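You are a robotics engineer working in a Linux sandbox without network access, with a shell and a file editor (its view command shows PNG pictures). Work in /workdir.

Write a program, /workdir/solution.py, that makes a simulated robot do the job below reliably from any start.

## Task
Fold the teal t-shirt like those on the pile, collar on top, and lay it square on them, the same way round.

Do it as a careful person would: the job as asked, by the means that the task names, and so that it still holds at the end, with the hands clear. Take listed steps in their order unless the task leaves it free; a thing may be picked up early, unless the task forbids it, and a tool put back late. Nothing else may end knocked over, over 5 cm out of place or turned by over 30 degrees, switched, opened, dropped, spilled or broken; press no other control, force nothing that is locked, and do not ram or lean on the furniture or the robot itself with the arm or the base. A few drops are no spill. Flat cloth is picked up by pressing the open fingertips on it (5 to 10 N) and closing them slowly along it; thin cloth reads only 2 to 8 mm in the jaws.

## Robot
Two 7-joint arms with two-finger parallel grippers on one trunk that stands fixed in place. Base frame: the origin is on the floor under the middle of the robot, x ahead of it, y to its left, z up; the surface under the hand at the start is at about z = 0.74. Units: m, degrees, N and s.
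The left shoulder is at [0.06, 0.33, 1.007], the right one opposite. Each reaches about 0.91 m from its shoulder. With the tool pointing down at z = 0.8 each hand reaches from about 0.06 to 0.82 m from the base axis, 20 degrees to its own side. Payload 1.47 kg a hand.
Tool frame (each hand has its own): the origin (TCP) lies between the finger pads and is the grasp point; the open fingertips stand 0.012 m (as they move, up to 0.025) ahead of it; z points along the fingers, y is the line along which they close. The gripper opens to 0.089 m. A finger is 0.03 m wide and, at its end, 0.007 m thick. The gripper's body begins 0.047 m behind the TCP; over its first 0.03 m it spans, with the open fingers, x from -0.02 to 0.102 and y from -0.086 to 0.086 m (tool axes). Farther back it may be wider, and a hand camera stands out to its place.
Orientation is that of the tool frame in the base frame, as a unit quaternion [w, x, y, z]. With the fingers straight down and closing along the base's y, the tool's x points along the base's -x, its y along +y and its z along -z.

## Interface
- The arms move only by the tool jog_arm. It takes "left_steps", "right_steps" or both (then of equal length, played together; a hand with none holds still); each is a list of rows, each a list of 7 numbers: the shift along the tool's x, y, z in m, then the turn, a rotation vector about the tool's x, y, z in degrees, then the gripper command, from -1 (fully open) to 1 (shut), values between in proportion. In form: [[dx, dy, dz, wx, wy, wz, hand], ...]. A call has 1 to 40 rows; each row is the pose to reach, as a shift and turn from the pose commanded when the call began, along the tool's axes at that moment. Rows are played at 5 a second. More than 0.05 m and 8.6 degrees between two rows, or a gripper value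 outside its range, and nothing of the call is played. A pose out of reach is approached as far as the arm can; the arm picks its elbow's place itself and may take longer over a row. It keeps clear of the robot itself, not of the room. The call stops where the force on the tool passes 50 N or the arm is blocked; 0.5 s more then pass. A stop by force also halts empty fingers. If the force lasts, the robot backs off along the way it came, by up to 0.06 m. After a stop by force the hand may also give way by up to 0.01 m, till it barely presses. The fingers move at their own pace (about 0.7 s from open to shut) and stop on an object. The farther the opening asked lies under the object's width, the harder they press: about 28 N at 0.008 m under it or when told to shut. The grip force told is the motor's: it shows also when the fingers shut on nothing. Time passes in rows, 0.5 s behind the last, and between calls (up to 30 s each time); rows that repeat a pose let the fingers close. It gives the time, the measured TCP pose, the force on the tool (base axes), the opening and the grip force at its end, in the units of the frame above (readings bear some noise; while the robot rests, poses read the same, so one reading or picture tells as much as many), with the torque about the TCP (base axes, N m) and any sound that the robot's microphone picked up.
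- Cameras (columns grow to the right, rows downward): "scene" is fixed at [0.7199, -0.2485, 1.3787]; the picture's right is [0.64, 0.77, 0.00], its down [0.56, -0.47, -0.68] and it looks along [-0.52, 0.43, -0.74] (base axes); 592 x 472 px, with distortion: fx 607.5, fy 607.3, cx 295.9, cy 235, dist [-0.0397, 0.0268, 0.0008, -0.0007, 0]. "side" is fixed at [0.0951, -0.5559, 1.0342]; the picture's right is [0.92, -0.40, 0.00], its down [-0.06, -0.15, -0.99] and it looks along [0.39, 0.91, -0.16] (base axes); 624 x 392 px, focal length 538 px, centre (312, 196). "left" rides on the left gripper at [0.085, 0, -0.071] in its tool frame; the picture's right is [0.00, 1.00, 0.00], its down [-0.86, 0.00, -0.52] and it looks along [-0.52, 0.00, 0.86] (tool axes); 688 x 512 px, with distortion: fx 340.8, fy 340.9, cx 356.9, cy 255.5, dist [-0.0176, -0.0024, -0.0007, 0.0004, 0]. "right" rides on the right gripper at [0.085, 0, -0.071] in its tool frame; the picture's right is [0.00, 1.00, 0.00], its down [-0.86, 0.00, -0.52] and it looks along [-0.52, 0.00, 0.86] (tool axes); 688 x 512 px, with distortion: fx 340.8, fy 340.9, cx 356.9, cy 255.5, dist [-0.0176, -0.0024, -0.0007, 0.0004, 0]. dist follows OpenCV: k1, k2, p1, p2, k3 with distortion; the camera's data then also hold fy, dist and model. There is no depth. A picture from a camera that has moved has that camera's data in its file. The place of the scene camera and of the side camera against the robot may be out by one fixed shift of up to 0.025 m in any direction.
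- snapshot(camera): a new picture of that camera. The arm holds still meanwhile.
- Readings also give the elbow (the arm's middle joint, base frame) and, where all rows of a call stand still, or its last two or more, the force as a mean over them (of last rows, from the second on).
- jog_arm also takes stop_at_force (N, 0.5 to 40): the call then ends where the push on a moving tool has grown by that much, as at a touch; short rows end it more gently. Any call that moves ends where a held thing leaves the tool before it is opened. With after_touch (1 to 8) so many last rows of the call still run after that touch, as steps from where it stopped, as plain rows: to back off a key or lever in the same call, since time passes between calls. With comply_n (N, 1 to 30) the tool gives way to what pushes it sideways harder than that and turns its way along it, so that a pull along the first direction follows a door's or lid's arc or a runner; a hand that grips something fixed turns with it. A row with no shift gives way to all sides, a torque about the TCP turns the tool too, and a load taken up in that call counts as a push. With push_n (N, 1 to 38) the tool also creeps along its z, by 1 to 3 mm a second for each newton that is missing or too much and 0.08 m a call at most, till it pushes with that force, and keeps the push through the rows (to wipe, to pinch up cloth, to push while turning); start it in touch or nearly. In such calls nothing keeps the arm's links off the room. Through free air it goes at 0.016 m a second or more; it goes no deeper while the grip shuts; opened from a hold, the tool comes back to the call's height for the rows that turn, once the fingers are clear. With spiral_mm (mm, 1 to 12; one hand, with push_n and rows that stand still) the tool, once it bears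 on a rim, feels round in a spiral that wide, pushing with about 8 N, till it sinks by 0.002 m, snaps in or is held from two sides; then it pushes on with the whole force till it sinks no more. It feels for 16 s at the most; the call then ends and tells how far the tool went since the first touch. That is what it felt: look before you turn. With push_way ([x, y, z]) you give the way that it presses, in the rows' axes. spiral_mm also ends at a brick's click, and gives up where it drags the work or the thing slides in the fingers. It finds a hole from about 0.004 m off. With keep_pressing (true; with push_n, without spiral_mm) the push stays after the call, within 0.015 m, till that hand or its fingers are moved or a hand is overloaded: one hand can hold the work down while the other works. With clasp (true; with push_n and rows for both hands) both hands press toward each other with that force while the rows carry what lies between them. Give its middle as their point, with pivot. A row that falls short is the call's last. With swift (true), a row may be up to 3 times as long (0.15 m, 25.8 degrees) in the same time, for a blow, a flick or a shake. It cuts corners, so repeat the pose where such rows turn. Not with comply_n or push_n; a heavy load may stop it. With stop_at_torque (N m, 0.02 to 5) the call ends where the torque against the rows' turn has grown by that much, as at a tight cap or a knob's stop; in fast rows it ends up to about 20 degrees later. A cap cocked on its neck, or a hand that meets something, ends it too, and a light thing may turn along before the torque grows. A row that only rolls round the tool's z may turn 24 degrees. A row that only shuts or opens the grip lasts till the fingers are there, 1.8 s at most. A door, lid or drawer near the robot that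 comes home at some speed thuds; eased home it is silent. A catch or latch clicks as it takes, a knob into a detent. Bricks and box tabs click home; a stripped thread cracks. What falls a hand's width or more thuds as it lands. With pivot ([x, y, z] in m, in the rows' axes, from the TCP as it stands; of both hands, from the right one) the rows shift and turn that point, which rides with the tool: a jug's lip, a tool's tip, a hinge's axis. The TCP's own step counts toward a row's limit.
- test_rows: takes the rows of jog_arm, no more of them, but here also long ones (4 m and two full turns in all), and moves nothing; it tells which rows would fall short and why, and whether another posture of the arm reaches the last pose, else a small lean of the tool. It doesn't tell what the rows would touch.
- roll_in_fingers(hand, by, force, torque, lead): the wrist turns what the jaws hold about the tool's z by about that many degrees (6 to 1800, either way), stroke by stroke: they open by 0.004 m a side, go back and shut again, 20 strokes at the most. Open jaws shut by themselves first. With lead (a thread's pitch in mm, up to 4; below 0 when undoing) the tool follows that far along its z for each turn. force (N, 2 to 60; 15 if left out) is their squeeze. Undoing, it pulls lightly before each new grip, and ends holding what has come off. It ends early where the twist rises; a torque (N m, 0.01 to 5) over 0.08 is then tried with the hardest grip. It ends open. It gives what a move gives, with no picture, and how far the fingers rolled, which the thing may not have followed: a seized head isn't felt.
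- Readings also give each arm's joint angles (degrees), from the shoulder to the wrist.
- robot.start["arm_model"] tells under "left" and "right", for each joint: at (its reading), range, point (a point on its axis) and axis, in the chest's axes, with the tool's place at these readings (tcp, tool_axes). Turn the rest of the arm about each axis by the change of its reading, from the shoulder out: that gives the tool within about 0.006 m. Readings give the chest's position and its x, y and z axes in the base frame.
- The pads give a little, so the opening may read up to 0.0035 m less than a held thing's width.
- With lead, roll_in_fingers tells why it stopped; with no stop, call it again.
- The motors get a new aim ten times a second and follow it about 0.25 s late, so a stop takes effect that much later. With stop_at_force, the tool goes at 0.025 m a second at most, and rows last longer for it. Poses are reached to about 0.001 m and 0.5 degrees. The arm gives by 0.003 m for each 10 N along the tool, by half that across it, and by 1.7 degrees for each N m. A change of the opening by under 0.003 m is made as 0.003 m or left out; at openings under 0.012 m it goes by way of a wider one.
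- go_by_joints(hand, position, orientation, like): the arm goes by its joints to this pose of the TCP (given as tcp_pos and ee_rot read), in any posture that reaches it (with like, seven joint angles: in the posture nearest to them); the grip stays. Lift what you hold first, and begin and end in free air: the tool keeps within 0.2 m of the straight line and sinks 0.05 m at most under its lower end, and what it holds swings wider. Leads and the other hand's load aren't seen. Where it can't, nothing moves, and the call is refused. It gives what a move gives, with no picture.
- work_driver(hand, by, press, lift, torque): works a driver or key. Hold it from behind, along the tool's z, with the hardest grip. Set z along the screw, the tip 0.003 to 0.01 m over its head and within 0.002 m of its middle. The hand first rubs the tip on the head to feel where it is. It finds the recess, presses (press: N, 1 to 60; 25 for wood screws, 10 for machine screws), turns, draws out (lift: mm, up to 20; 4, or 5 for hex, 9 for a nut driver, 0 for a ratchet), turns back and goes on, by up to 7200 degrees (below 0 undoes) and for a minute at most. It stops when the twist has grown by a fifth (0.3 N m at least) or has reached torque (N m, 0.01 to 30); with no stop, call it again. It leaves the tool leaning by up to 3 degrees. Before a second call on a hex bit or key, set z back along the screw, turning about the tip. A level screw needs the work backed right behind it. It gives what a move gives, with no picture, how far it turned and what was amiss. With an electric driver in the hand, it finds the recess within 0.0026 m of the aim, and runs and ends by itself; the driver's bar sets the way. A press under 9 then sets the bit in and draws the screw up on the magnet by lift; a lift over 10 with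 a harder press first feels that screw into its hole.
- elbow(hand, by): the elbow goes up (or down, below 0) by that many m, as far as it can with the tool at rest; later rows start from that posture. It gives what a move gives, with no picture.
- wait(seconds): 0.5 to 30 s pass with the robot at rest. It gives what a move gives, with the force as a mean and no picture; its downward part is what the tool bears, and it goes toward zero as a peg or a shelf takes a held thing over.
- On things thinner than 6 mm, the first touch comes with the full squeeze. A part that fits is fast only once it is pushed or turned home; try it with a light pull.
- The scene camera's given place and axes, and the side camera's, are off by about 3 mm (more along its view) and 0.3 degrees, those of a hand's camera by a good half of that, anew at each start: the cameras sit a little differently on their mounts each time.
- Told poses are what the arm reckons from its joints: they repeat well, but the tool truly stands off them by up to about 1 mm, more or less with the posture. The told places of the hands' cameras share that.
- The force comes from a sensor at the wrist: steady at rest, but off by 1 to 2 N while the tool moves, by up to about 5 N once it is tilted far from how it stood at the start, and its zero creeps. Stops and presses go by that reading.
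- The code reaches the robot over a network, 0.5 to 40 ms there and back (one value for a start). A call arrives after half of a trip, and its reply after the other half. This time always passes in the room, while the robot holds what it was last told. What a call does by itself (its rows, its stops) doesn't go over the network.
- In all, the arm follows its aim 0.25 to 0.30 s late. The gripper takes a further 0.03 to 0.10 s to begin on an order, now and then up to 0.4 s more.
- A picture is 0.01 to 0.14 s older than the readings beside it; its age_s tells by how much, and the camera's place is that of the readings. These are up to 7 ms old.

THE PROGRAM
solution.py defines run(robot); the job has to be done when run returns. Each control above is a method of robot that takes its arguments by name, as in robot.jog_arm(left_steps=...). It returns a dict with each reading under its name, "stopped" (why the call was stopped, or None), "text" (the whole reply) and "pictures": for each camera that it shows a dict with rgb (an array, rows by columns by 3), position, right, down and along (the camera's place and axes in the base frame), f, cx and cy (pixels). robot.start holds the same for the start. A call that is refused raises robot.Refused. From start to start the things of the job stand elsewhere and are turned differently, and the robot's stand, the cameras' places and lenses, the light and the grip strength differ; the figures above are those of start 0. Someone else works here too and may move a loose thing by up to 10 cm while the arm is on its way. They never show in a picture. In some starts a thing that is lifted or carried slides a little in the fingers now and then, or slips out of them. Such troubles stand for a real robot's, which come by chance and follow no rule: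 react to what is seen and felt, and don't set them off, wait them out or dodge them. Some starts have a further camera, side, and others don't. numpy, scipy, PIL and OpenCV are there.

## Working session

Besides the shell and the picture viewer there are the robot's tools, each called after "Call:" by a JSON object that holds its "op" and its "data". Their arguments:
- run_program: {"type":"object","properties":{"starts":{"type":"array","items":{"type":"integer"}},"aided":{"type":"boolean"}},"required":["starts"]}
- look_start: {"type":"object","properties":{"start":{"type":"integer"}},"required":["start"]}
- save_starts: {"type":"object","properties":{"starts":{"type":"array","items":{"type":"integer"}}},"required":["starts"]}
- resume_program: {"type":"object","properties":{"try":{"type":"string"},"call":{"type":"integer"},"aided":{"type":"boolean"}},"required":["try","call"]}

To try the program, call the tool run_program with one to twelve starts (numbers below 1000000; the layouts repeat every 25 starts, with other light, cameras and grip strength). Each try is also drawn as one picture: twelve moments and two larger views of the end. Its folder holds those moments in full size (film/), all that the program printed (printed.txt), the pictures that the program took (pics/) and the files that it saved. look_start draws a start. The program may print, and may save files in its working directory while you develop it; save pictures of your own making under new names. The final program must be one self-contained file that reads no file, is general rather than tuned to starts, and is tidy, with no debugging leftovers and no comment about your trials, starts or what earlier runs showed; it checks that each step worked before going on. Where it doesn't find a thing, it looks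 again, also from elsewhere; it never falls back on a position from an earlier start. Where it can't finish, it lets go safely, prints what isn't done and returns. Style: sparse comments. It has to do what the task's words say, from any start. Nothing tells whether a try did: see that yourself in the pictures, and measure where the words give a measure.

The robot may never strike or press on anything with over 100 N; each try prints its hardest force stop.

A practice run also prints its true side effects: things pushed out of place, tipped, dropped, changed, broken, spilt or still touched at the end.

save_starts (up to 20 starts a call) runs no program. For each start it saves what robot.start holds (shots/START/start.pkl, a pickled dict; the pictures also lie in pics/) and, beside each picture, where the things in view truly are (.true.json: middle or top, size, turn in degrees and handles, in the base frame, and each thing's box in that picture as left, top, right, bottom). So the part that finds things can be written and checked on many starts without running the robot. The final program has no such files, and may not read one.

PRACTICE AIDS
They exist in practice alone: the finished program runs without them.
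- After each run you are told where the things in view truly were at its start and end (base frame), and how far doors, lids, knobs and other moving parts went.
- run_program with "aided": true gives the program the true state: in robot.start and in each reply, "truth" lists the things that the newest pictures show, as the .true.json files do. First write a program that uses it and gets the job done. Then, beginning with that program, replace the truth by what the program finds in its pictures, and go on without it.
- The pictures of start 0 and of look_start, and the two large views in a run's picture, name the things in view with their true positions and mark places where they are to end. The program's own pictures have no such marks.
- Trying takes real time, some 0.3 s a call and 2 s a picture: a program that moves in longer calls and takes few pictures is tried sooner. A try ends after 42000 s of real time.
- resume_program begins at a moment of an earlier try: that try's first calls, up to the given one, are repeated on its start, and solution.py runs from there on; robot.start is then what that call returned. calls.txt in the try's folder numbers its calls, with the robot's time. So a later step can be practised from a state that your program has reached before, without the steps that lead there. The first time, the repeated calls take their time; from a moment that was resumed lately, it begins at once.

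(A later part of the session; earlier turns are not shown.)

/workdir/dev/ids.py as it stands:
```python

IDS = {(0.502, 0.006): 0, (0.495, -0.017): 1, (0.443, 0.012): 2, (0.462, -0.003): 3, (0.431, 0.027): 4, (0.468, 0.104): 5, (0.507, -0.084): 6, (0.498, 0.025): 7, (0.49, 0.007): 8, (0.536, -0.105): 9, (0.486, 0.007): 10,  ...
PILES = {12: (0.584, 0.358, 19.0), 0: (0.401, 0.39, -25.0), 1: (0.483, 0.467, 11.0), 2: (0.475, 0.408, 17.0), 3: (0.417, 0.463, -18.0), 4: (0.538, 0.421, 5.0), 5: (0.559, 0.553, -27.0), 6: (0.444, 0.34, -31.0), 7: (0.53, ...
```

```bash
cd /workdir; S="0 2 7 21 3 9 6 10 13 4 8 14"; python3 dev/res.py 016 end $S;  python3 dev/res.py 016 end2 $S; python3 dev/skew.py 016 $S; grep -h "^tucked" runs/016_start{4,8,14,21,3}/log.txt | cut -c1-100
```

```text
0 {} 7.6/8.1 7.3/7.6 ['0.0946 -0.0861']
    corners [[-100, -84], [-95, 81], [98, -88], [111, 70]] own [[76, 31], [96, -37], [28, -1], [28, -44]] neck [107, 6] top 0.818
2 {} 7.9/8.3 7.6/7.6 ['0.1116 -0.0814', '0.0983 -0.0820']
    corners [[-109, 68], [-102, -84], [93, 103], [99, -81]] own [[74, 44], [90, -12], [42, 11], [58, -37]] neck [102, 6] top 0.82
7 {} 10.4/7.9 9.5/7.2 ['0.0944 -0.0845']
    corners [[-106, 75], [-93, -81], [91, -89], [102, 79]] own [[85, 44], [98, -32], [43, -5], [20, -44]] neck [101, 8] top 0.822
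21 {} 7.5/7.5 7.3/6.5 ['0.0895 -0.1000', '0.1091 -0.0841', '0.1048 -0.0857', '0.1048 -0.0860']
    corners [[-106, 80], [-95, -87], [90, -99], [103, 77]] own [[81, 40], [92, -38], [32, 26], [26, -59]] neck [104, -11] top 0.817
3 {'TENSION': 0.003} 8.1/8.1 7.6/7.6 ['0.1040 -0.0993', '0.1007 -0.0993', '0.0964 -0.0992', '0.0964 -0.0915']
    corners [[-107, 82], [-101, -80], [86, 104], [99, -91]] own [[72, 61], [83, -42], [32, 42], [50, -34]] neck [105, -2] top 0.821
9 {'TENSION': 0.003} 8.8/8.0 8.0/7.2 ['0.1033 -0.0892', '0.0934 -0.0899']
    corners [[-107, 79], [-104, -78], [93, 98], [99, -89]] own [[67, 41], [73, -24], [42, 56], [38, -47]] neck [105, 8] top 0.817
6 {'LEANS': (22, -28), 'GRIP_V': (0.046, 0.043)} 7.6/8.4 7.2/8.0 ['0.1053 -0.0987', '0.0934 -0.0994', '0.0947 -0.0904']
    corners [[-106, 71], [-104, -85], [88, 102], [94, -101]] own [[95, 76], [75, -34], [48, 32], [51, -43]] neck [105, -4] top 0.815
10 {'LEANS': (22, -28), 'GRIP_V': (0.046, 0.043)} 8.0/8.4 7.2/8.0 ['0.1049 -0.0879', '0.0947 -0.0887']
    corners [[-111, -79], [-107, 80], [88, 101], [98, -91]] own [[60, 57], [76, -25], [30, 18], [36, -33]] neck [103, -2] top 0.817
13 {'LEANS': (22, -28), 'GRIP_V': (0.046, 0.043)} 8.0/7.6 7.6/7.2 ['0.0928 -0.0979']
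    corners [[-102, -85], [-99, 80], [100, -102], [104, 78]] own [[82, 58], [84, -20], [45, 31], [34, -57]] neck [111, -15] top 0.817
4 {'CREASE_R': (0.095, 0.079)} 8.2/7.1 7.1/6.8 ['0.1005 -0.1076', '0.1261 -0.0773', '0.1116 -0.0789', '0.1120 -0.0780']
    corners [[-110, 81], [-106, -81], [82, -113], [97, 88]] own [[78, 37], [97, -70], [40, 34], [56, -22]] neck [106, 1] top 0.813
8 {'CREASE_R': (0.095, 0.079)} 7.5/7.5 7.5/7.2 ['0.1039 -0.0989', '0.0870 -0.1138', '0.0878 -0.0996', '0.0878 -0.0996']
    corners [[-103, 86], [-97, -86], [91, 106], [108, -79]] own [[74, 40], [98, -64], [33, 1], [53, -36]] neck [109, 14] top 0.818
14 {'CREASE_R': (0.095, 0.079), 'TENSION': 0.003} 8.1/8.1 7.6/7.6 ['0.0929 -0.1123', '0.1179 -0.0826', '0.1019 -0.0840', '0.1024 -0.0844']
    corners [[-97, -88], [-97, 89], [105, 93], [108, -88]] own [[87, 61], [89, -83], [40, -6], [37, -47]] neck [116, 7] top 0.817
    corners [[-107, 69], [-102, -84], [95, 93], [98, -82]] own [[76, 41], [91, -14], [42, 9], [59, -38]] neck [102, 2] top 0.822
    corners [[-117, 79], [-89, -88], [93, -76], [93, 83]] own [[73, 50], [92, -16], [24, 38], [28, -45]] neck [99, 11] top 0.822
    corners [[-105, 84], [-100, -81], [93, 85], [100, -88]] own [[72, 52], [85, -38], [31, 40], [50, -33]] neck [106, -2] top 0.824
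    corners [[-106, 80], [-104, -78], [96, 90], [99, -90]] own [[70, 34], [73, -25], [43, 51], [38, -48]] neck [107, 5] top 0.817
    corners [[-105, 71], [-104, -86], [91, 92], [103, -83]] own [[93, 66], [76, -31], [48, 31], [51, -42]] neck [105, -7] top 0.819
    corners [[-111, -79], [-105, 81], [95, 85], [97, -92]] own [[61, 46], [77, -26], [30, 15], [35, -34]] neck [102, -5] top 0.819
    corners [[-123, 90], [-105, -73], [79, -84], [85, 97]] own [[65, 50], [93, -37], [29, 50], [49, 0]] neck [96, 29] top 0.82
    corners [[-106, -88], [-103, 87], [94, 87], [99, -78]] own [[72, 23], [84, -54], [26, -9], [43, -42]] neck [102, -5] top 0.822
    corners [[-102, 99], [-96, -78], [101, 90], [108, -60]] own [[77, 55], [89, -54], [33, 12], [34, -28]] neck [110, 29] top 0.821
 0 strip hem  -94  91 neck v  +8 slv 334 338 grip u 210.8 206.5 | hem  -63  81 col  -83  57 neck  +0 z -203 hemz -212 -207 skew +21
 2 strip hem  -87  89 neck v +11 slv 330 334 grip u 210.4 206.2 | hem  -80  88 col  -69  89 neck +13 z -209 hemz -208 -205 skew  -6
 7 strip hem  -91  93 neck v  +7 slv 331 337 grip u 211.7 205.6 | hem  -81  70 col  -66  79 neck +18 z -200 hemz -210 -203 skew -12
21 strip hem  -92  91 neck v  -0 slv 322 333 grip u 210.2 205.2 | hem  -68  70 col  -85  74 neck  -4 z -208 hemz -204 -210 skew  +6
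 3 strip hem  -89  94 neck v  -3 slv 328 340 grip u 211.0 205.0 | hem  -71 100 col  -84  78 neck -11 z -209 hemz -195 -209 skew +18
 9 strip hem  -86  90 neck v  +2 slv 339 342 grip u 210.6 205.6 | hem  -58  87 col  -79  81 neck  +5 z -215 hemz -202 -200 skew +13
 6 strip hem -101  87 neck v  -9 slv 328 337 grip u 210.6 206.0 | hem  -73  81 col  -87  90 neck  -3 z -207 hemz -210 -206 skew  +2
10 strip hem  -89  91 neck v  -3 slv 324 335 grip u 211.2 205.1 | hem  -81  81 col  -65  91 neck  +5 z -211 hemz -205 -200 skew -13
13 strip hem  -86  82 neck v  -7 slv 341 342 grip u 211.3 206.4 | hem  -82  75 col  -86  71 neck  -9 z -216 hemz -205 -203 skew  +4
 4 strip hem  -96  84 neck v  -3 slv 331 343 grip u 210.4 204.6 | hem  -91  83 col  -76  83 neck  -3 z -214 hemz -201 -207 skew  -7
 8 strip hem -102  87 neck v  +8 slv 328 338 grip u 210.7 206.0 | hem  -89  77 col  -68  65 neck  +5 z -217 hemz -202 -202 skew  -4
14 strip hem -110  86 neck v  +2 slv 328 341 grip u 210.7 206.1 | hem -101  83 col  -73  76 neck  +7 z -215 hemz -205 -204 skew -10
0.9748328895944974 11.195661943572874
tucked    t= 98.4 [1232] (-1 0.0550) | (0.6027 0.3399 0.8074) o0.0405 g0 F0 5,26,-7,111,4,44,92 | (0
tucked    t=104.9 [1265] (1 0.0439) | (0.5758 0.5120 0.8083) o0.0401 g0 F1 -5,27,-16,110,10,45,69 | 
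tucked    t=111.5 [1294] (1 0.0461) | (0.5775 0.5120 0.8084) o0.0401 g0 F0 -4,28,-16,109,11,45,68 | 
tucked    t= 97.9 [1251] (1 0.0550) | (0.4965 0.5466 0.8083) o0.0404 g0 F1 -13,17,-13,124,6,39,64 | 
tucked    t=104.7 [1282] (-1 0.0541) | (0.5098 0.3738 0.8074) o0.0396 g0 F1 -3,12,-3,132,1,37,88 | (
tucked    t=111.1 [1308] (-1 0.0374) | (0.4945 0.3713 0.8077) o0.0396 g0 F1 -2,9,-4,135,1,36,89 | (0
tucked    t=105.9 [1372] (-1 0.0550) | (0.4766 0.2240 0.8076) o0.0400 g0 F1 5,8,9,137,-2,35,91 | (0.
tucked    t=112.3 [1393] (1 0.0550) | (0.5212 0.3911 0.8078) o0.0400 g0 F1 -2,13,-5,129,2,37,66 | (0
tucked    t=118.8 [1414] (1 0.0077) | (0.4759 0.4036 0.8078) o0.0392 g0 F1 -0,7,-10,138,2,35,63 | (0
tucked    t= 96.9 [1221] (-1 0.0400) | (0.5686 0.3280 0.8071) o0.0395 g0 F1 0,20,-0,119,0,41,101 | (
tucked    t=103.0 [1252] (1 0.0534) | (0.5492 0.5020 0.8081) o0.0400 g0 F0 -8,22,-12,117,6,42,77 | (
tucked    t=109.5 [1284] (1 0.0490) | (0.5434 0.5008 0.8065) o0.0400 g0 F0 -7,22,-13,118,7,41,76 | (
tucked    t= 98.8 [1249] (1 0.0443) | (0.4850 0.5320 0.8074) o0.0405 g0 F3 -8,15,-18,128,7,38,42 | (
tucked    t=105.9 [1279] (1 0.0516) | (0.4930 0.5292 0.8082) o0.0400 g0 F0 -7,16,-18,126,8,39,41 | (
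tucked    t=112.6 [1307] (-1 0.0550) | (0.4437 0.3626 0.8080) o0.0397 g0 F1 5,1,-10,146,0,33,67 | (0
```

View /workdir/my/res_end.png

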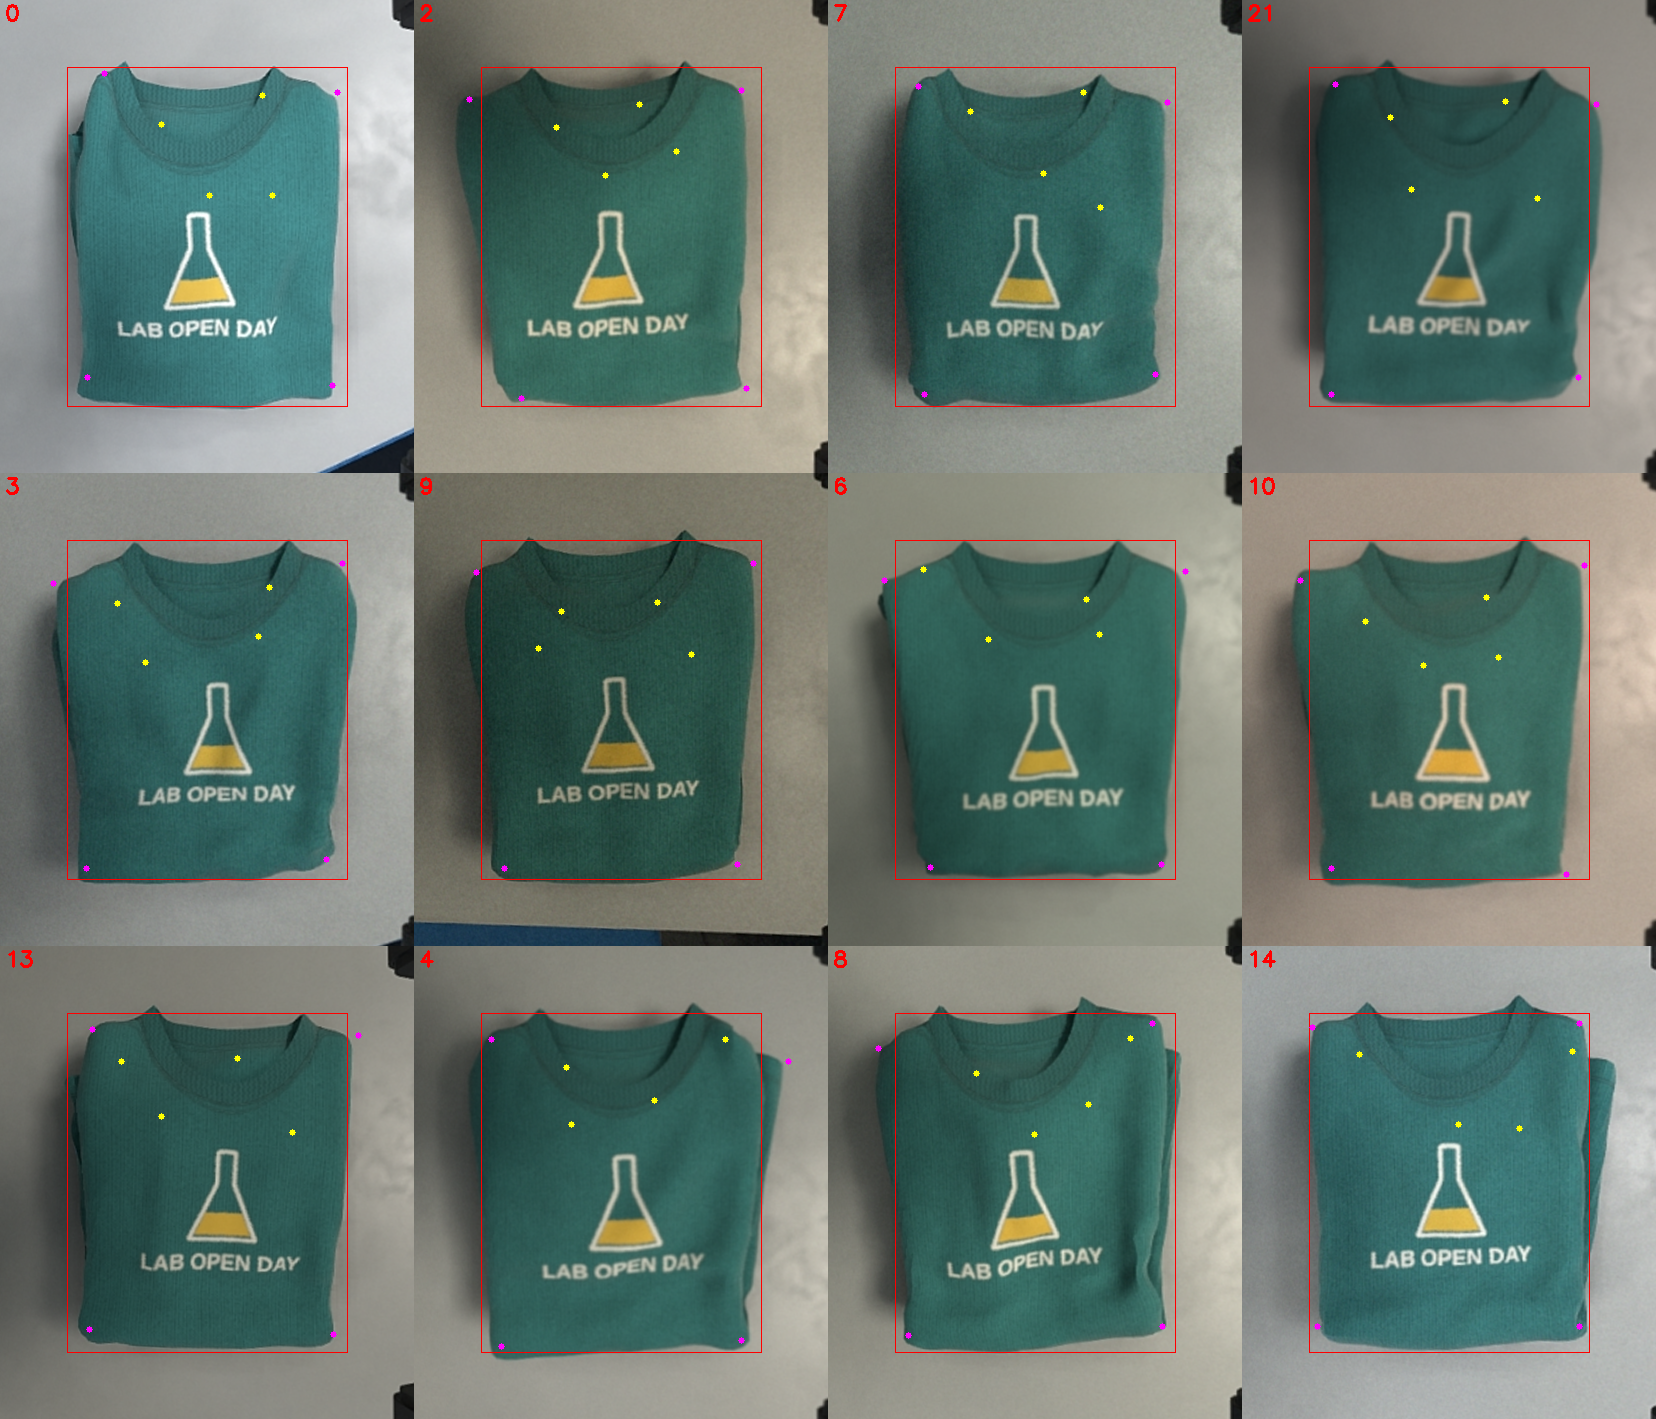

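View /workdir/my/res_end2.png

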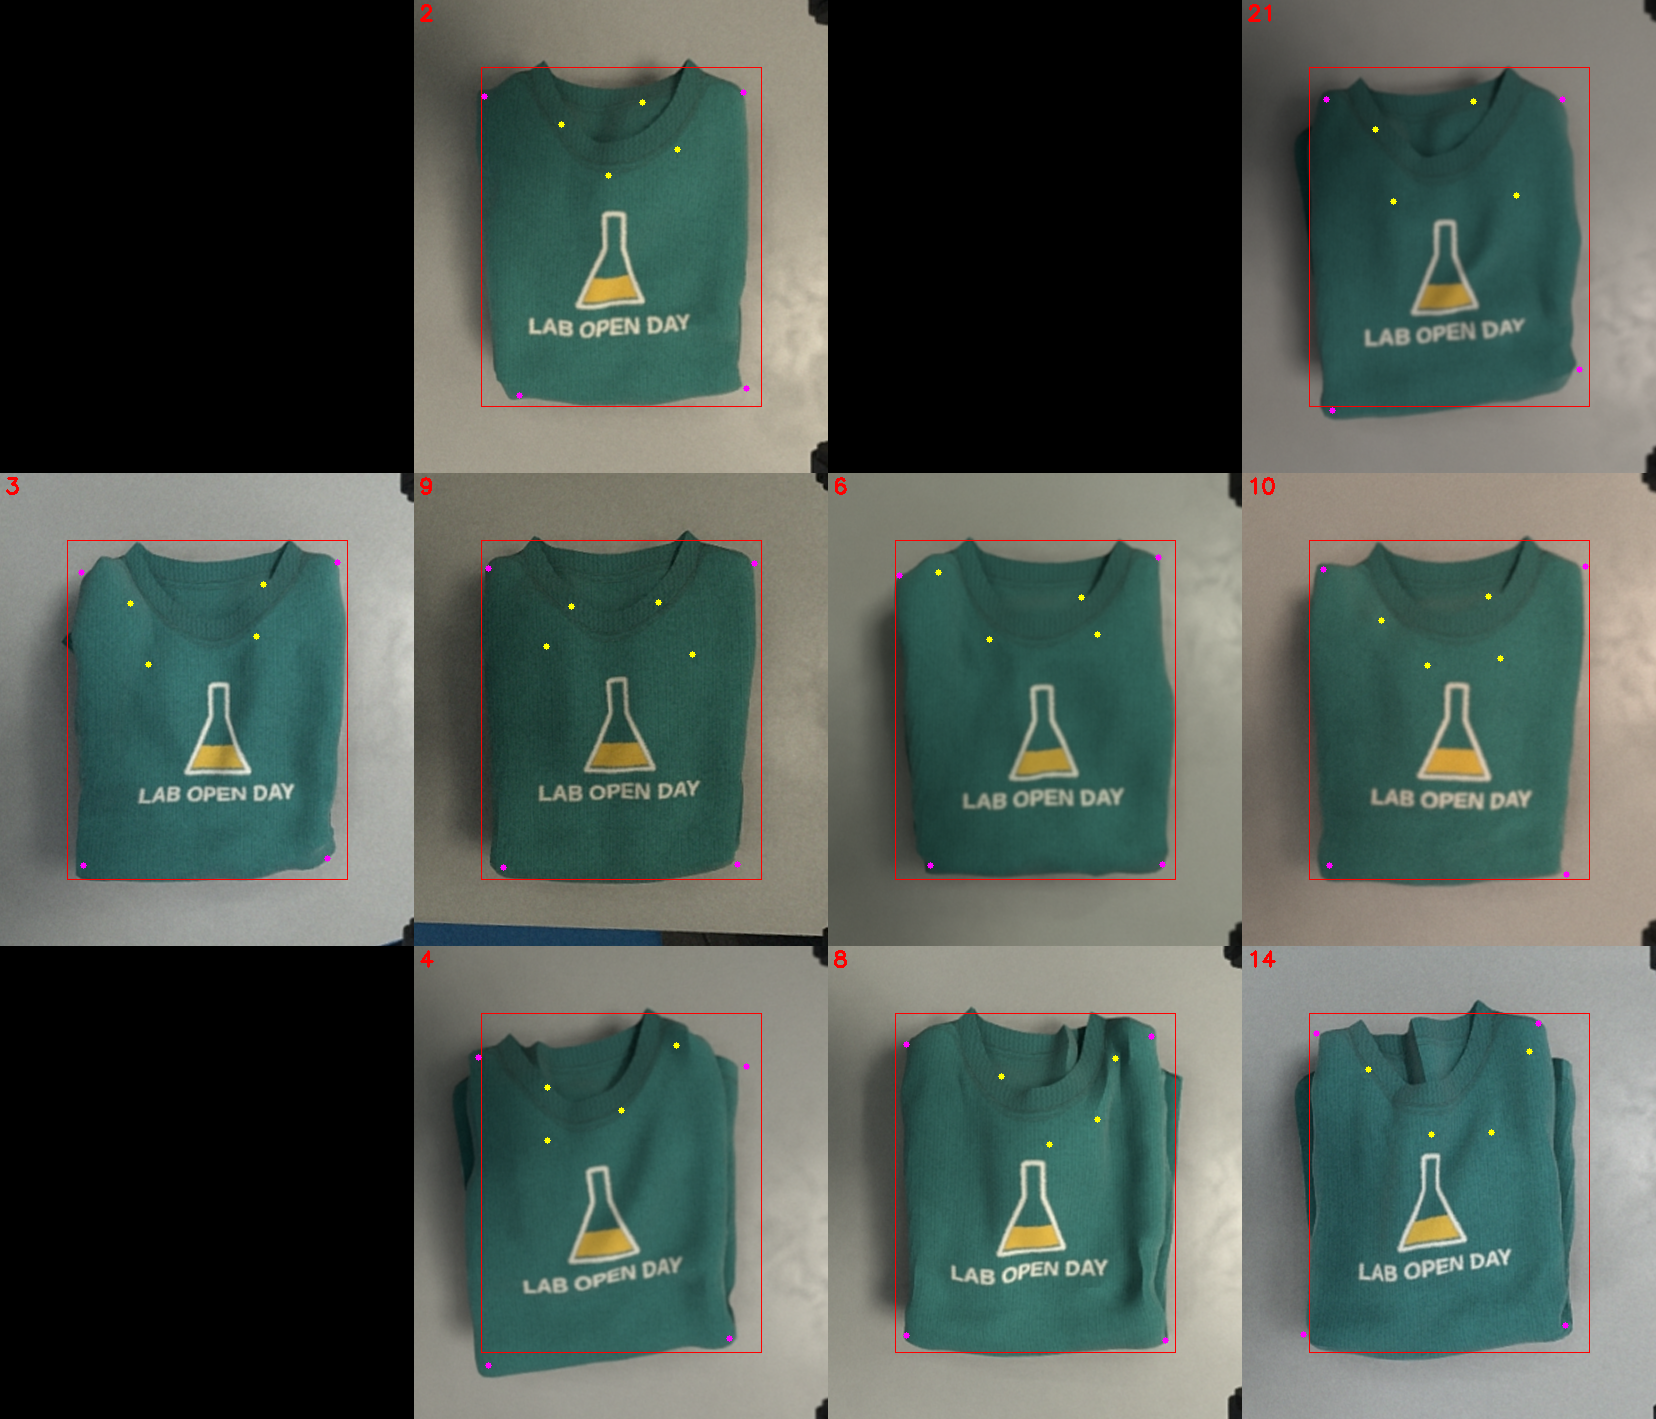

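```bash
cd /workdir/dev; cat b.sh; echo ------; cat p_head.py; echo ------; cat p_arms.py; echo ------; cat var.py; echo ------; cat hook.py
```

```text
#!/bin/bash
cd /workdir; cat dev/p_head.py dev/p_arms.py dev/p_vis.py dev/p_job.py dev/ids.py dev/hook.py dev/var.py > solution.py; python3 -m py_compile solution.py && echo built
------
"""Folds the t-shirt with two hands and lays it square on the pile.

Both sides are folded under by lifting the shirt along a crease and laying it down again. The strip
is then lifted by its middle, which halves it, and laid on the pile with the collar half on top.
"""
import cv2
import numpy as np
from scipy import ndimage
from scipy.optimize import least_squares
from scipy.spatial.transform import Rotation as Rot

HANDS = ('left', 'right')
UP = np.array([0.0, 0.0, 1.0])
TABLE = 0.74
WIDE_OPEN = 0.089
RIGHT_SHOULDER = np.array([0.06, -0.33, 1.007])
WRIST = (0.247, 0.076)  # behind and beside the TCP
ARM_LENGTH = 0.641

# The shirt, as (u, v): u from the hem toward the collar, v from the middle line.
HALF_OUTLINE = np.array([(0, 0.167), (0.261, 0.167), (0.247, 0.202), (0.336, 0.259), (0.40, 0.148), (0.435, 0.066),
                         (0.446, 0.054), (0.435, 0.032), (0.431, 0)])
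PRINT_U = 0.291
GRIP_U = (0.02, 0.40)
CREASE_V = (0.09, 0.076)
FOLD_U = 0.21
FOLDED_SIZE = np.array([0.229, 0.189])
FOLDED_HEIGHT = 0.021
FOLDED_PRINT_U = -0.0405
PRINT_DEPTH = 0.01

------

class Trouble(Exception):
    pass


def heading(angle):
    return np.array([np.cos(np.radians(angle)), np.sin(np.radians(angle)), 0.0])


def distance(a, b):
    return np.linalg.norm(a[:2] - b[:2])


class Frame:
    """A place on the table: u runs along `angle`, v to the left of it."""

    def __init__(self, origin, angle):
        self.origin, self.angle = np.array(origin, float), float(angle)
        self.u, self.v = heading(angle), heading(angle + 90)

    def at(self, u=0.0, v=0.0, z=0.0):
        return self.origin + u * self.u + v * self.v + z * UP

    def local(self, points):
        return (np.asarray(points)[..., :2] - self.origin[:2]) @ np.array([self.u[:2], self.v[:2]]).T


# ---------------------------------------------------------------- arms

def tool(tips, line, flip=0, lean=0.0, tilt=0.0, opening=0.0):
    """Pose with the fingertips at `tips`, closing across `line`; the wrist leans along it and tilts to its left."""
    rot = (Rot.from_rotvec(-np.radians(tilt) * heading(line)) * Rot.from_rotvec(np.radians(lean) * heading(line + 90))
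           * Rot.from_euler('z', line + flip, degrees=True) * Rot.from_quat([0, 1, 0, 0]))
    ahead = np.interp(opening, [0.02, 0.05, 0.07, WIDE_OPEN], [0.025, 0.0228, 0.0185, 0.012])
    return np.array(tips, float) - ahead * rot.apply(UP), rot, opening


def right_arm_reaches(pose):
    x, y, z = pose[1].inv().apply(RIGHT_SHOULDER - pose[0])
    return np.hypot(z + WRIST[0], np.hypot(x, y) - WRIST[1]) < ARM_LENGTH


class Arms:
    def __init__(self, robot):
        self.robot, self.state = robot, robot.start
        self.asked = {h: WIDE_OPEN for h in HANDS}

    def pose(self, hand):
        rot = Rot.from_quat(np.roll(self.state[hand + '_ee_rot'], -1))
        return np.array(self.state[hand + '_tcp_pos'], float), rot, self.asked[hand]

    def rows(self, paths):
        steps = {}
        for hand, path in paths.items():
            here, rot, _ = self.pose(hand)
            back = rot.inv()
            steps[hand + '_steps'] = [[*map(float, back.apply(p - here)), *map(float, (back * r).as_rotvec(degrees=True)),
                                       float(np.clip(1 - 2 * w / WIDE_OPEN, -1, 1))] for p, r, w in path]
        return steps

    def play(self, paths, **options):
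        for i in range(0, len(next(iter(paths.values()))), 40):
            part = {h: path[i:i + 40] for h, path in paths.items()}
            self.state = self.robot.jog_arm(**self.rows(part), **options)
            self.asked.update({h: path[-1][2] for h, path in part.items()})
            if self.state['stopped']:
                return False
        return 'out of reach' not in self.state['text']

    def go(self, stops, step=0.04, turn=7.5, **options):
        """Moves through `stops`, each a dict of poses by hand; tells whether all were reached."""
        last = {h: self.pose(h) for h in stops[0]}
        paths = {h: [] for h in last}
        for stop in stops:
            turns = {h: (last[h][1].inv() * stop[h][1]).as_rotvec() for h in last}
            count = int(np.ceil(max(max(np.linalg.norm(stop[h][0] - last[h][0]) / step,
                                        np.degrees(np.linalg.norm(turns[h])) / turn, 1) for h in last)))
            for h, (p, r, w) in last.items():
                paths[h] += [(p + t * (stop[h][0] - p), r * Rot.from_rotvec(t * turns[h]), w + t * (stop[h][2] - w))
                             for t in np.arange(1, count + 1) / count]
            last = stop
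        return self.play(paths, **options)

    def swing(self, hand, pose, like):
        """Goes through free air to `pose`, in the posture nearest to the joint angles `like`."""
        self.state = self.robot.go_by_joints(hand=hand, position=pose[0].tolist(),
                                             orientation=np.roll(pose[1].as_quat(), 1).tolist(), like=like)

    def pinch(self):
        paths = {}
        for hand in HANDS:
            p, r, w = self.pose(hand)
            paths[hand] = [(p, r, w * part) for part in (1, 1, 1, 0.75, 0.5, 0.25, 0, 0)]
        self.play(paths, push_n=7)

    def tips(self, hand):
        here, rot, _ = self.pose(hand)
        return here + 0.025 * rot.apply(UP)

    def holding(self):
        return all(0.0015 < self.state[hand + '_opening'] < 0.025 for hand in HANDS)

    def let_go(self):
        poses = {hand: self.pose(hand) for hand in HANDS}
        self.go([{h: (p + lift * UP, r, 0.05) for h, (p, r, _) in poses.items()} for lift in (0.003, 0.01, 0.12)])

    def picture(self, camera):
        return self.robot.snapshot(camera=camera)['pictures'][camera]

------

LAY = [(0.10, 0.25, 1, 20, 15), (0.10, 0.175, 1, 20, 15), (0.004, 0.10, 0.5, 20, 15), (-0.058, 0.04, 0.2, 15, 15), (-0.078, 0.02, 0, 12, 15)]
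W3, V0, CREASE_V, GRIP_V, TUCK = 0.078, 0.0, (0.088, 0.082), (0.048, 0.041), (0.072, 0.002)
VAR = {0: dict(), 2: dict(), 7: dict(), 21: dict(), 3: dict(TENSION=0.003), 9: dict(TENSION=0.003), 6: dict(LEANS=(22, -28), GRIP_V=(0.046, 0.043)), 10: dict(LEANS=(22, -28), GRIP_V=(0.046, 0.043)),
       13: dict(LEANS=(22, -28), GRIP_V=(0.046, 0.043)), 4: dict(CREASE_R=(0.095, 0.079)), 8: dict(CREASE_R=(0.095, 0.079)), 14: dict(CREASE_R=(0.095, 0.079), TENSION=0.003)}
------

import json, time
GRIP_V, LEANS, W3, SLACK, V0, LAY_STEP = (0.055, 0.055), (12, -38), 0.06, 0.0, 0.004, 0.02
LAY1 = [(0.10, 0.25, 1, 20, 15), (0.10, 0.175, 1, 20, 15), (0, 0.10, 0.5, 20, 15), (-0.065, 0.04, 0.2, 15, 15), (-0.085, 0.02, 0, 12, 15)]
LAY = LAY1
F = open('log.txt', 'w'); T0 = time.time(); N = [0]
def fmt(x):
    if isinstance(x, Frame): return 'F(%.4f %.4f %.4f %.1f)' % (*x.origin, x.angle)
    if isinstance(x, (tuple, list)): return '(' + ' '.join(fmt(y) for y in x) + ')'
    if isinstance(x, dict): return fmt(list(x.values()))
    if isinstance(x, np.ndarray): return fmt(x.tolist())
    return '%.4f' % x if isinstance(x, float) else str(x)
def save(job, tag, c):
    try: r = job.arms.robot.snapshot(camera=c)
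    except job.arms.robot.Refused: return None
    p = r['pictures'][c]
    cv2.imwrite(f'{tag}_{c}.png', p['rgb'][:, :, ::-1])
    json.dump({k: np.asarray(v).tolist() for k, v in p.items() if k != 'rgb'}, open(f'{tag}_{c}.json', 'w'))
    return r
_pic = Arms.picture
def picture(self, camera):
    r = self.robot.snapshot(camera=camera); self.truth = r.get('truth', [])
    return r['pictures'][camera]
Arms.picture = picture
def note(job, tag, *more):
    a = job.arms; r = a.state
    print('%-9s' % tag, 't=%5.1f [%4.0f]' % (r['clock'], time.time() - T0), fmt(more), *['| %s o%.4f g%.0f F%.0f %s' % (fmt(a.pose(h)[0]), r[h + '_opening'], r[h + '_finger_force'], np.linalg.norm(r[h + '_force']), ','.join('%.0f' % j for j in r[h + '_joint angles'])) for h in HANDS], file=F, flush=True)
    extra = [l for l in r['text'].split('\n') if not l.startswith(('clock', 'left_', 'right_', 'chest', 'left joints', 'right joints'))]
    if extra and (r['stopped'] or 'out of reach' in r['text']):
        print('     ', extra, file=F, flush=True); print(tag, ' '.join(extra)[:200])
    truth = getattr(a, 'truth', []) if tag == 'recognise' else []
    if tag.startswith('pic '):
        for c in PICS.get(tag[4:], ()):
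            q = save(job, tag[4:], c)
            if q: truth = q.get('truth', []) or truth
    for t in truth:
        if t['name'] == 'teal t-shirt': print('   truth', tag.split()[-1], json.dumps({k: t.get(k) for k in ('centre', 'top_z', 'corners', 'own_corners', 'neck')}), file=F, flush=True)
PICS = {'hang': ['side'], 'mid': ['left', 'right'], 'over': ['side', 'right', 'left'], 'laid': ['side'], 'end': ['side', 'left'], 'end2': ['left'], 'back': ['left']}
def setup(job):
    T = [t for t in job.arms.robot.start.get('truth', []) if t['name'] == 'teal t-shirt']
    if T:
        v = VAR.get(IDS[tuple(T[0]['centre'][:2])], {})
        globals().update(v); print('variant', v, file=F)
        job.outlines = [Outline(folds) for folds in range(3)]


SKEW, TENSION, CREASE_R = 0.003, 0.0, None
def RIGHT_UP(): return 0.015 * (np.sin(np.radians(-LEANS[1])) - np.sin(np.radians(LEANS[0])))
def trial(job, pile):
    arms = job.arms
    for n in range(4):
        view = View(arms.picture('left'), pile.origin[2] + 0.014)
        uv = pile.local(GRID[view.cloth]); uv = uv[(np.abs(uv) < 0.16).all(axis=1)]
        note(job, 'flare' if n == 0 else 'then', n, float(uv[:, 1].max()), float(uv[:, 1].min()))
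        side = 1 if uv[:, 1].max() > -uv[:, 1].min() else -1
        out = side * uv[:, 1]
        if out.max() < 0.099 or n == 3: break
        u = min(np.mean(uv[out > out.max() - 0.006, 0]), 0.055)
        def at(v, z): return {'left': tool(pile.at(u, side * (v + 0.015), z), pile.angle + 90, 180, 0, opening=0.04)}
        arms.go([at(out.max() + 0.015, 0.08), at(out.max() + 0.015, TUCK[1])], 0.045)
        arms.go([at(TUCK[0], TUCK[1])] * 2, 0.012)
        note(job, 'tucked', side, u)
        arms.go([at(0.105, 0.004), at(0.115, 0.08), over(pile)], 0.04)
    if n: note(job, 'pic end2')
    if job.drawn > 0.01:
        job.slide_pile(pile, job.drawn)
        arms.swing('left', over(Frame(pile.at(0, job.drawn), pile.angle))['left'], [0, 14, -24, 91, 29, 70, 43])
        note(job, 'pic back')
```

```bash
cd /workdir/dev; cat p_vis.py
```

```text
# ---------------------------------------------------------------- vision

CELL = 0.002
GRID = np.dstack(np.meshgrid(np.arange(0.14, 0.88, CELL), np.arange(-0.60, 0.80, CELL), indexing='ij'))


class View:
    """A picture, redrawn as seen from above on the level z."""

    def __init__(self, picture, z):
        self.eye, self.z = np.array(picture['position'], float), z
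        rays = np.dstack([GRID, np.full(GRID.shape[:2], z)]) - self.eye
        depth = np.maximum(rays @ picture['along'], 1e-3)
        x, y = rays @ picture['right'] / depth, rays @ picture['down'] / depth
        r2 = x * x + y * y
        k1, k2, p1, p2, k3 = picture.get('dist', np.zeros(5))
        radial = 1 + r2 * (k1 + r2 * (k2 + r2 * k3))
        col = picture['cx'] + picture['f'] * (x * radial + 2 * p1 * x * y + p2 * (r2 + 2 * x * x))
        row = picture['cy'] + picture.get('fy', picture['f']) * (y * radial + p1 * (r2 + 2 * y * y) + 2 * p2 * x * y)
        height, width = picture['rgb'].shape[:2]
        self.seen = (r2 < 2.5) & (col > 1) & (col < width - 2) & (row > 1) & (row < height - 2)
        self.seen &= np.linalg.norm(rays[..., :2], axis=2) < -1.4 * rays[..., 2]
        image = cv2.GaussianBlur(picture['rgb'].astype(np.float32), (0, 0), 0.8)
        maps = [np.where(self.seen, m, -9).astype(np.float32) for m in (col, row)]
        red, green, blue = np.moveaxis(cv2.remap(image, *maps, cv2.INTER_LINEAR), 2, 0)

        teal = self.seen & (green > 1.35 * red + 4) & (blue < 1.3 * green) & (blue > 0.6 * green)
        teal = ndimage.binary_opening(teal, iterations=1)
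        self.cloth = ndimage.binary_fill_holes(teal)
        dye = np.median(red[teal]) if teal.any() else 0.0
        self.bare = self.seen & ~self.cloth & (red > 1.5 * dye + 10)
        inner = ndimage.binary_erosion(self.cloth, iterations=3)
        self.ink = np.where(inner, np.maximum(red - 1.5 * dye - 10, 0), 0)
        self.yellow = np.maximum((red - blue) / (red + blue + 10) - 0.25, 0)
        self.rim = self.cloth & ~ndimage.binary_erosion(self.cloth) & ndimage.binary_dilation(self.bare, iterations=3)

    def yellow_at(self, point):
        return np.count_nonzero(self.yellow[np.linalg.norm(GRID - point[:2], axis=2) < 0.018]) >= 8

    def prints(self):
        """Frames of the chest prints in view: at the yellow spot, pointing to the collar."""
        found = []
        labels, count = ndimage.label(ndimage.binary_dilation(self.yellow * self.ink > 0, iterations=2))
        for spot in (labels == k for k in range(1, count + 1)):
            if not 1.5e-4 < np.count_nonzero(self.yellow[spot]) * CELL ** 2 < 1.5e-3:
                continue
            origin = [*np.average(GRID[spot], axis=0, weights=self.yellow[spot]), self.z]
            near = (self.ink > 0) & (np.linalg.norm(GRID - origin[:2], axis=2) < 0.075)
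            points, ink = GRID[near], self.ink[near]

            def lettering(angle):
                u, v = Frame(origin, angle).local(points).T
                return ink * np.exp(-((u + 0.027) / 0.008) ** 2) * (np.abs(v) > 0.02)

            angle = max(np.arange(-180, 180, 3), key=lambda a: lettering(a).sum())
            for _ in range(3):
                u, v = Frame(origin, angle).local(points).T
                line = np.abs(u + 0.027) < 0.012
                if line.sum() < 40 or np.ptp(v[line]) < 0.08:
                    break
                angle -= np.degrees(np.arctan(np.polyfit(v[line], u[line], 1, w=np.sqrt(ink[line]))[0]))
            else:
                found.append(Frame(origin, angle))
        return found


def crease(u, side):
    hem, shoulder = CREASE_V if side > 0 or not CREASE_R else CREASE_R
    return hem + (shoulder - hem) * (u - GRIP_U[0]) / (GRIP_U[1] - GRIP_U[0])


class Outline:
    """The shirt's outline with none, one or both of its sides folded under."""

    def __init__(self, folds):
        u, v = np.meshgrid(np.arange(-200, 650) / 1000, np.arange(-450, 451) / 1000, indexing='ij')
        corners = np.vstack([HALF_OUTLINE, HALF_OUTLINE[::-1] * [1, -1]])
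        inside = np.zeros(u.shape, np.uint8)
        cv2.fillPoly(inside, [np.round(corners[:, ::-1] * 1000 + [450, 200]).astype(np.int32)], 1)
        inside = inside.astype(bool) & ((folds < 1) | (v > -crease(u, -1))) & ((folds < 2) | (v < crease(u, 1)))
        self.field = (ndimage.distance_transform_edt(~inside) - ndimage.distance_transform_edt(inside)) / 1000

    def beyond(self, frame, points):
        """How far the points lie outside the outline (inside: below zero)."""
        cells = np.moveaxis(frame.local(points) * 1000 + [200, 450], -1, 0)
        return ndimage.map_coordinates(self.field, cells, order=1, mode='nearest')

    def fit(self, views, guess):
        rim = np.vstack([GRID[view.rim] for view in views])
        rim = rim[self.beyond(guess, rim) < 0.04]
        if len(rim) < 100:
            return guess
        middle = guess.at(FOLD_U)

        def frame(x):
            return Frame(Frame(middle + [x[0], x[1], 0], guess.angle + 300 * x[2]).at(-FOLD_U), guess.angle + 300 * x[2])

        x = np.zeros(3)
        for scale in (0.015, 0.004):
            x = least_squares(lambda x: self.beyond(frame(x - 1), rim), x + 1, loss='cauchy', f_scale=scale,
                              diff_step=5e-4).x - 1
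        return frame(x)

    def misfit(self, views, frame, margin):
        """Share of what is seen on and round the outline that contradicts it by more than `margin`."""
        beyond = self.beyond(frame, GRID)
        plain = np.linalg.norm(GRID - frame.at(PRINT_U)[:2], axis=2) > 0.07
        wrong = known = 0
        for view in views:
            labels, _ = ndimage.label(view.cloth)
            shirt = np.isin(labels, labels[view.cloth & (beyond < 0)])
            wrong += np.sum(shirt & (beyond > margin) & (beyond < 0.06)) + np.sum(view.bare & plain & (beyond < -margin))
            known += np.sum((view.cloth | view.bare) & (beyond < margin))
        return wrong / known if known > 1000 else 1.0
```

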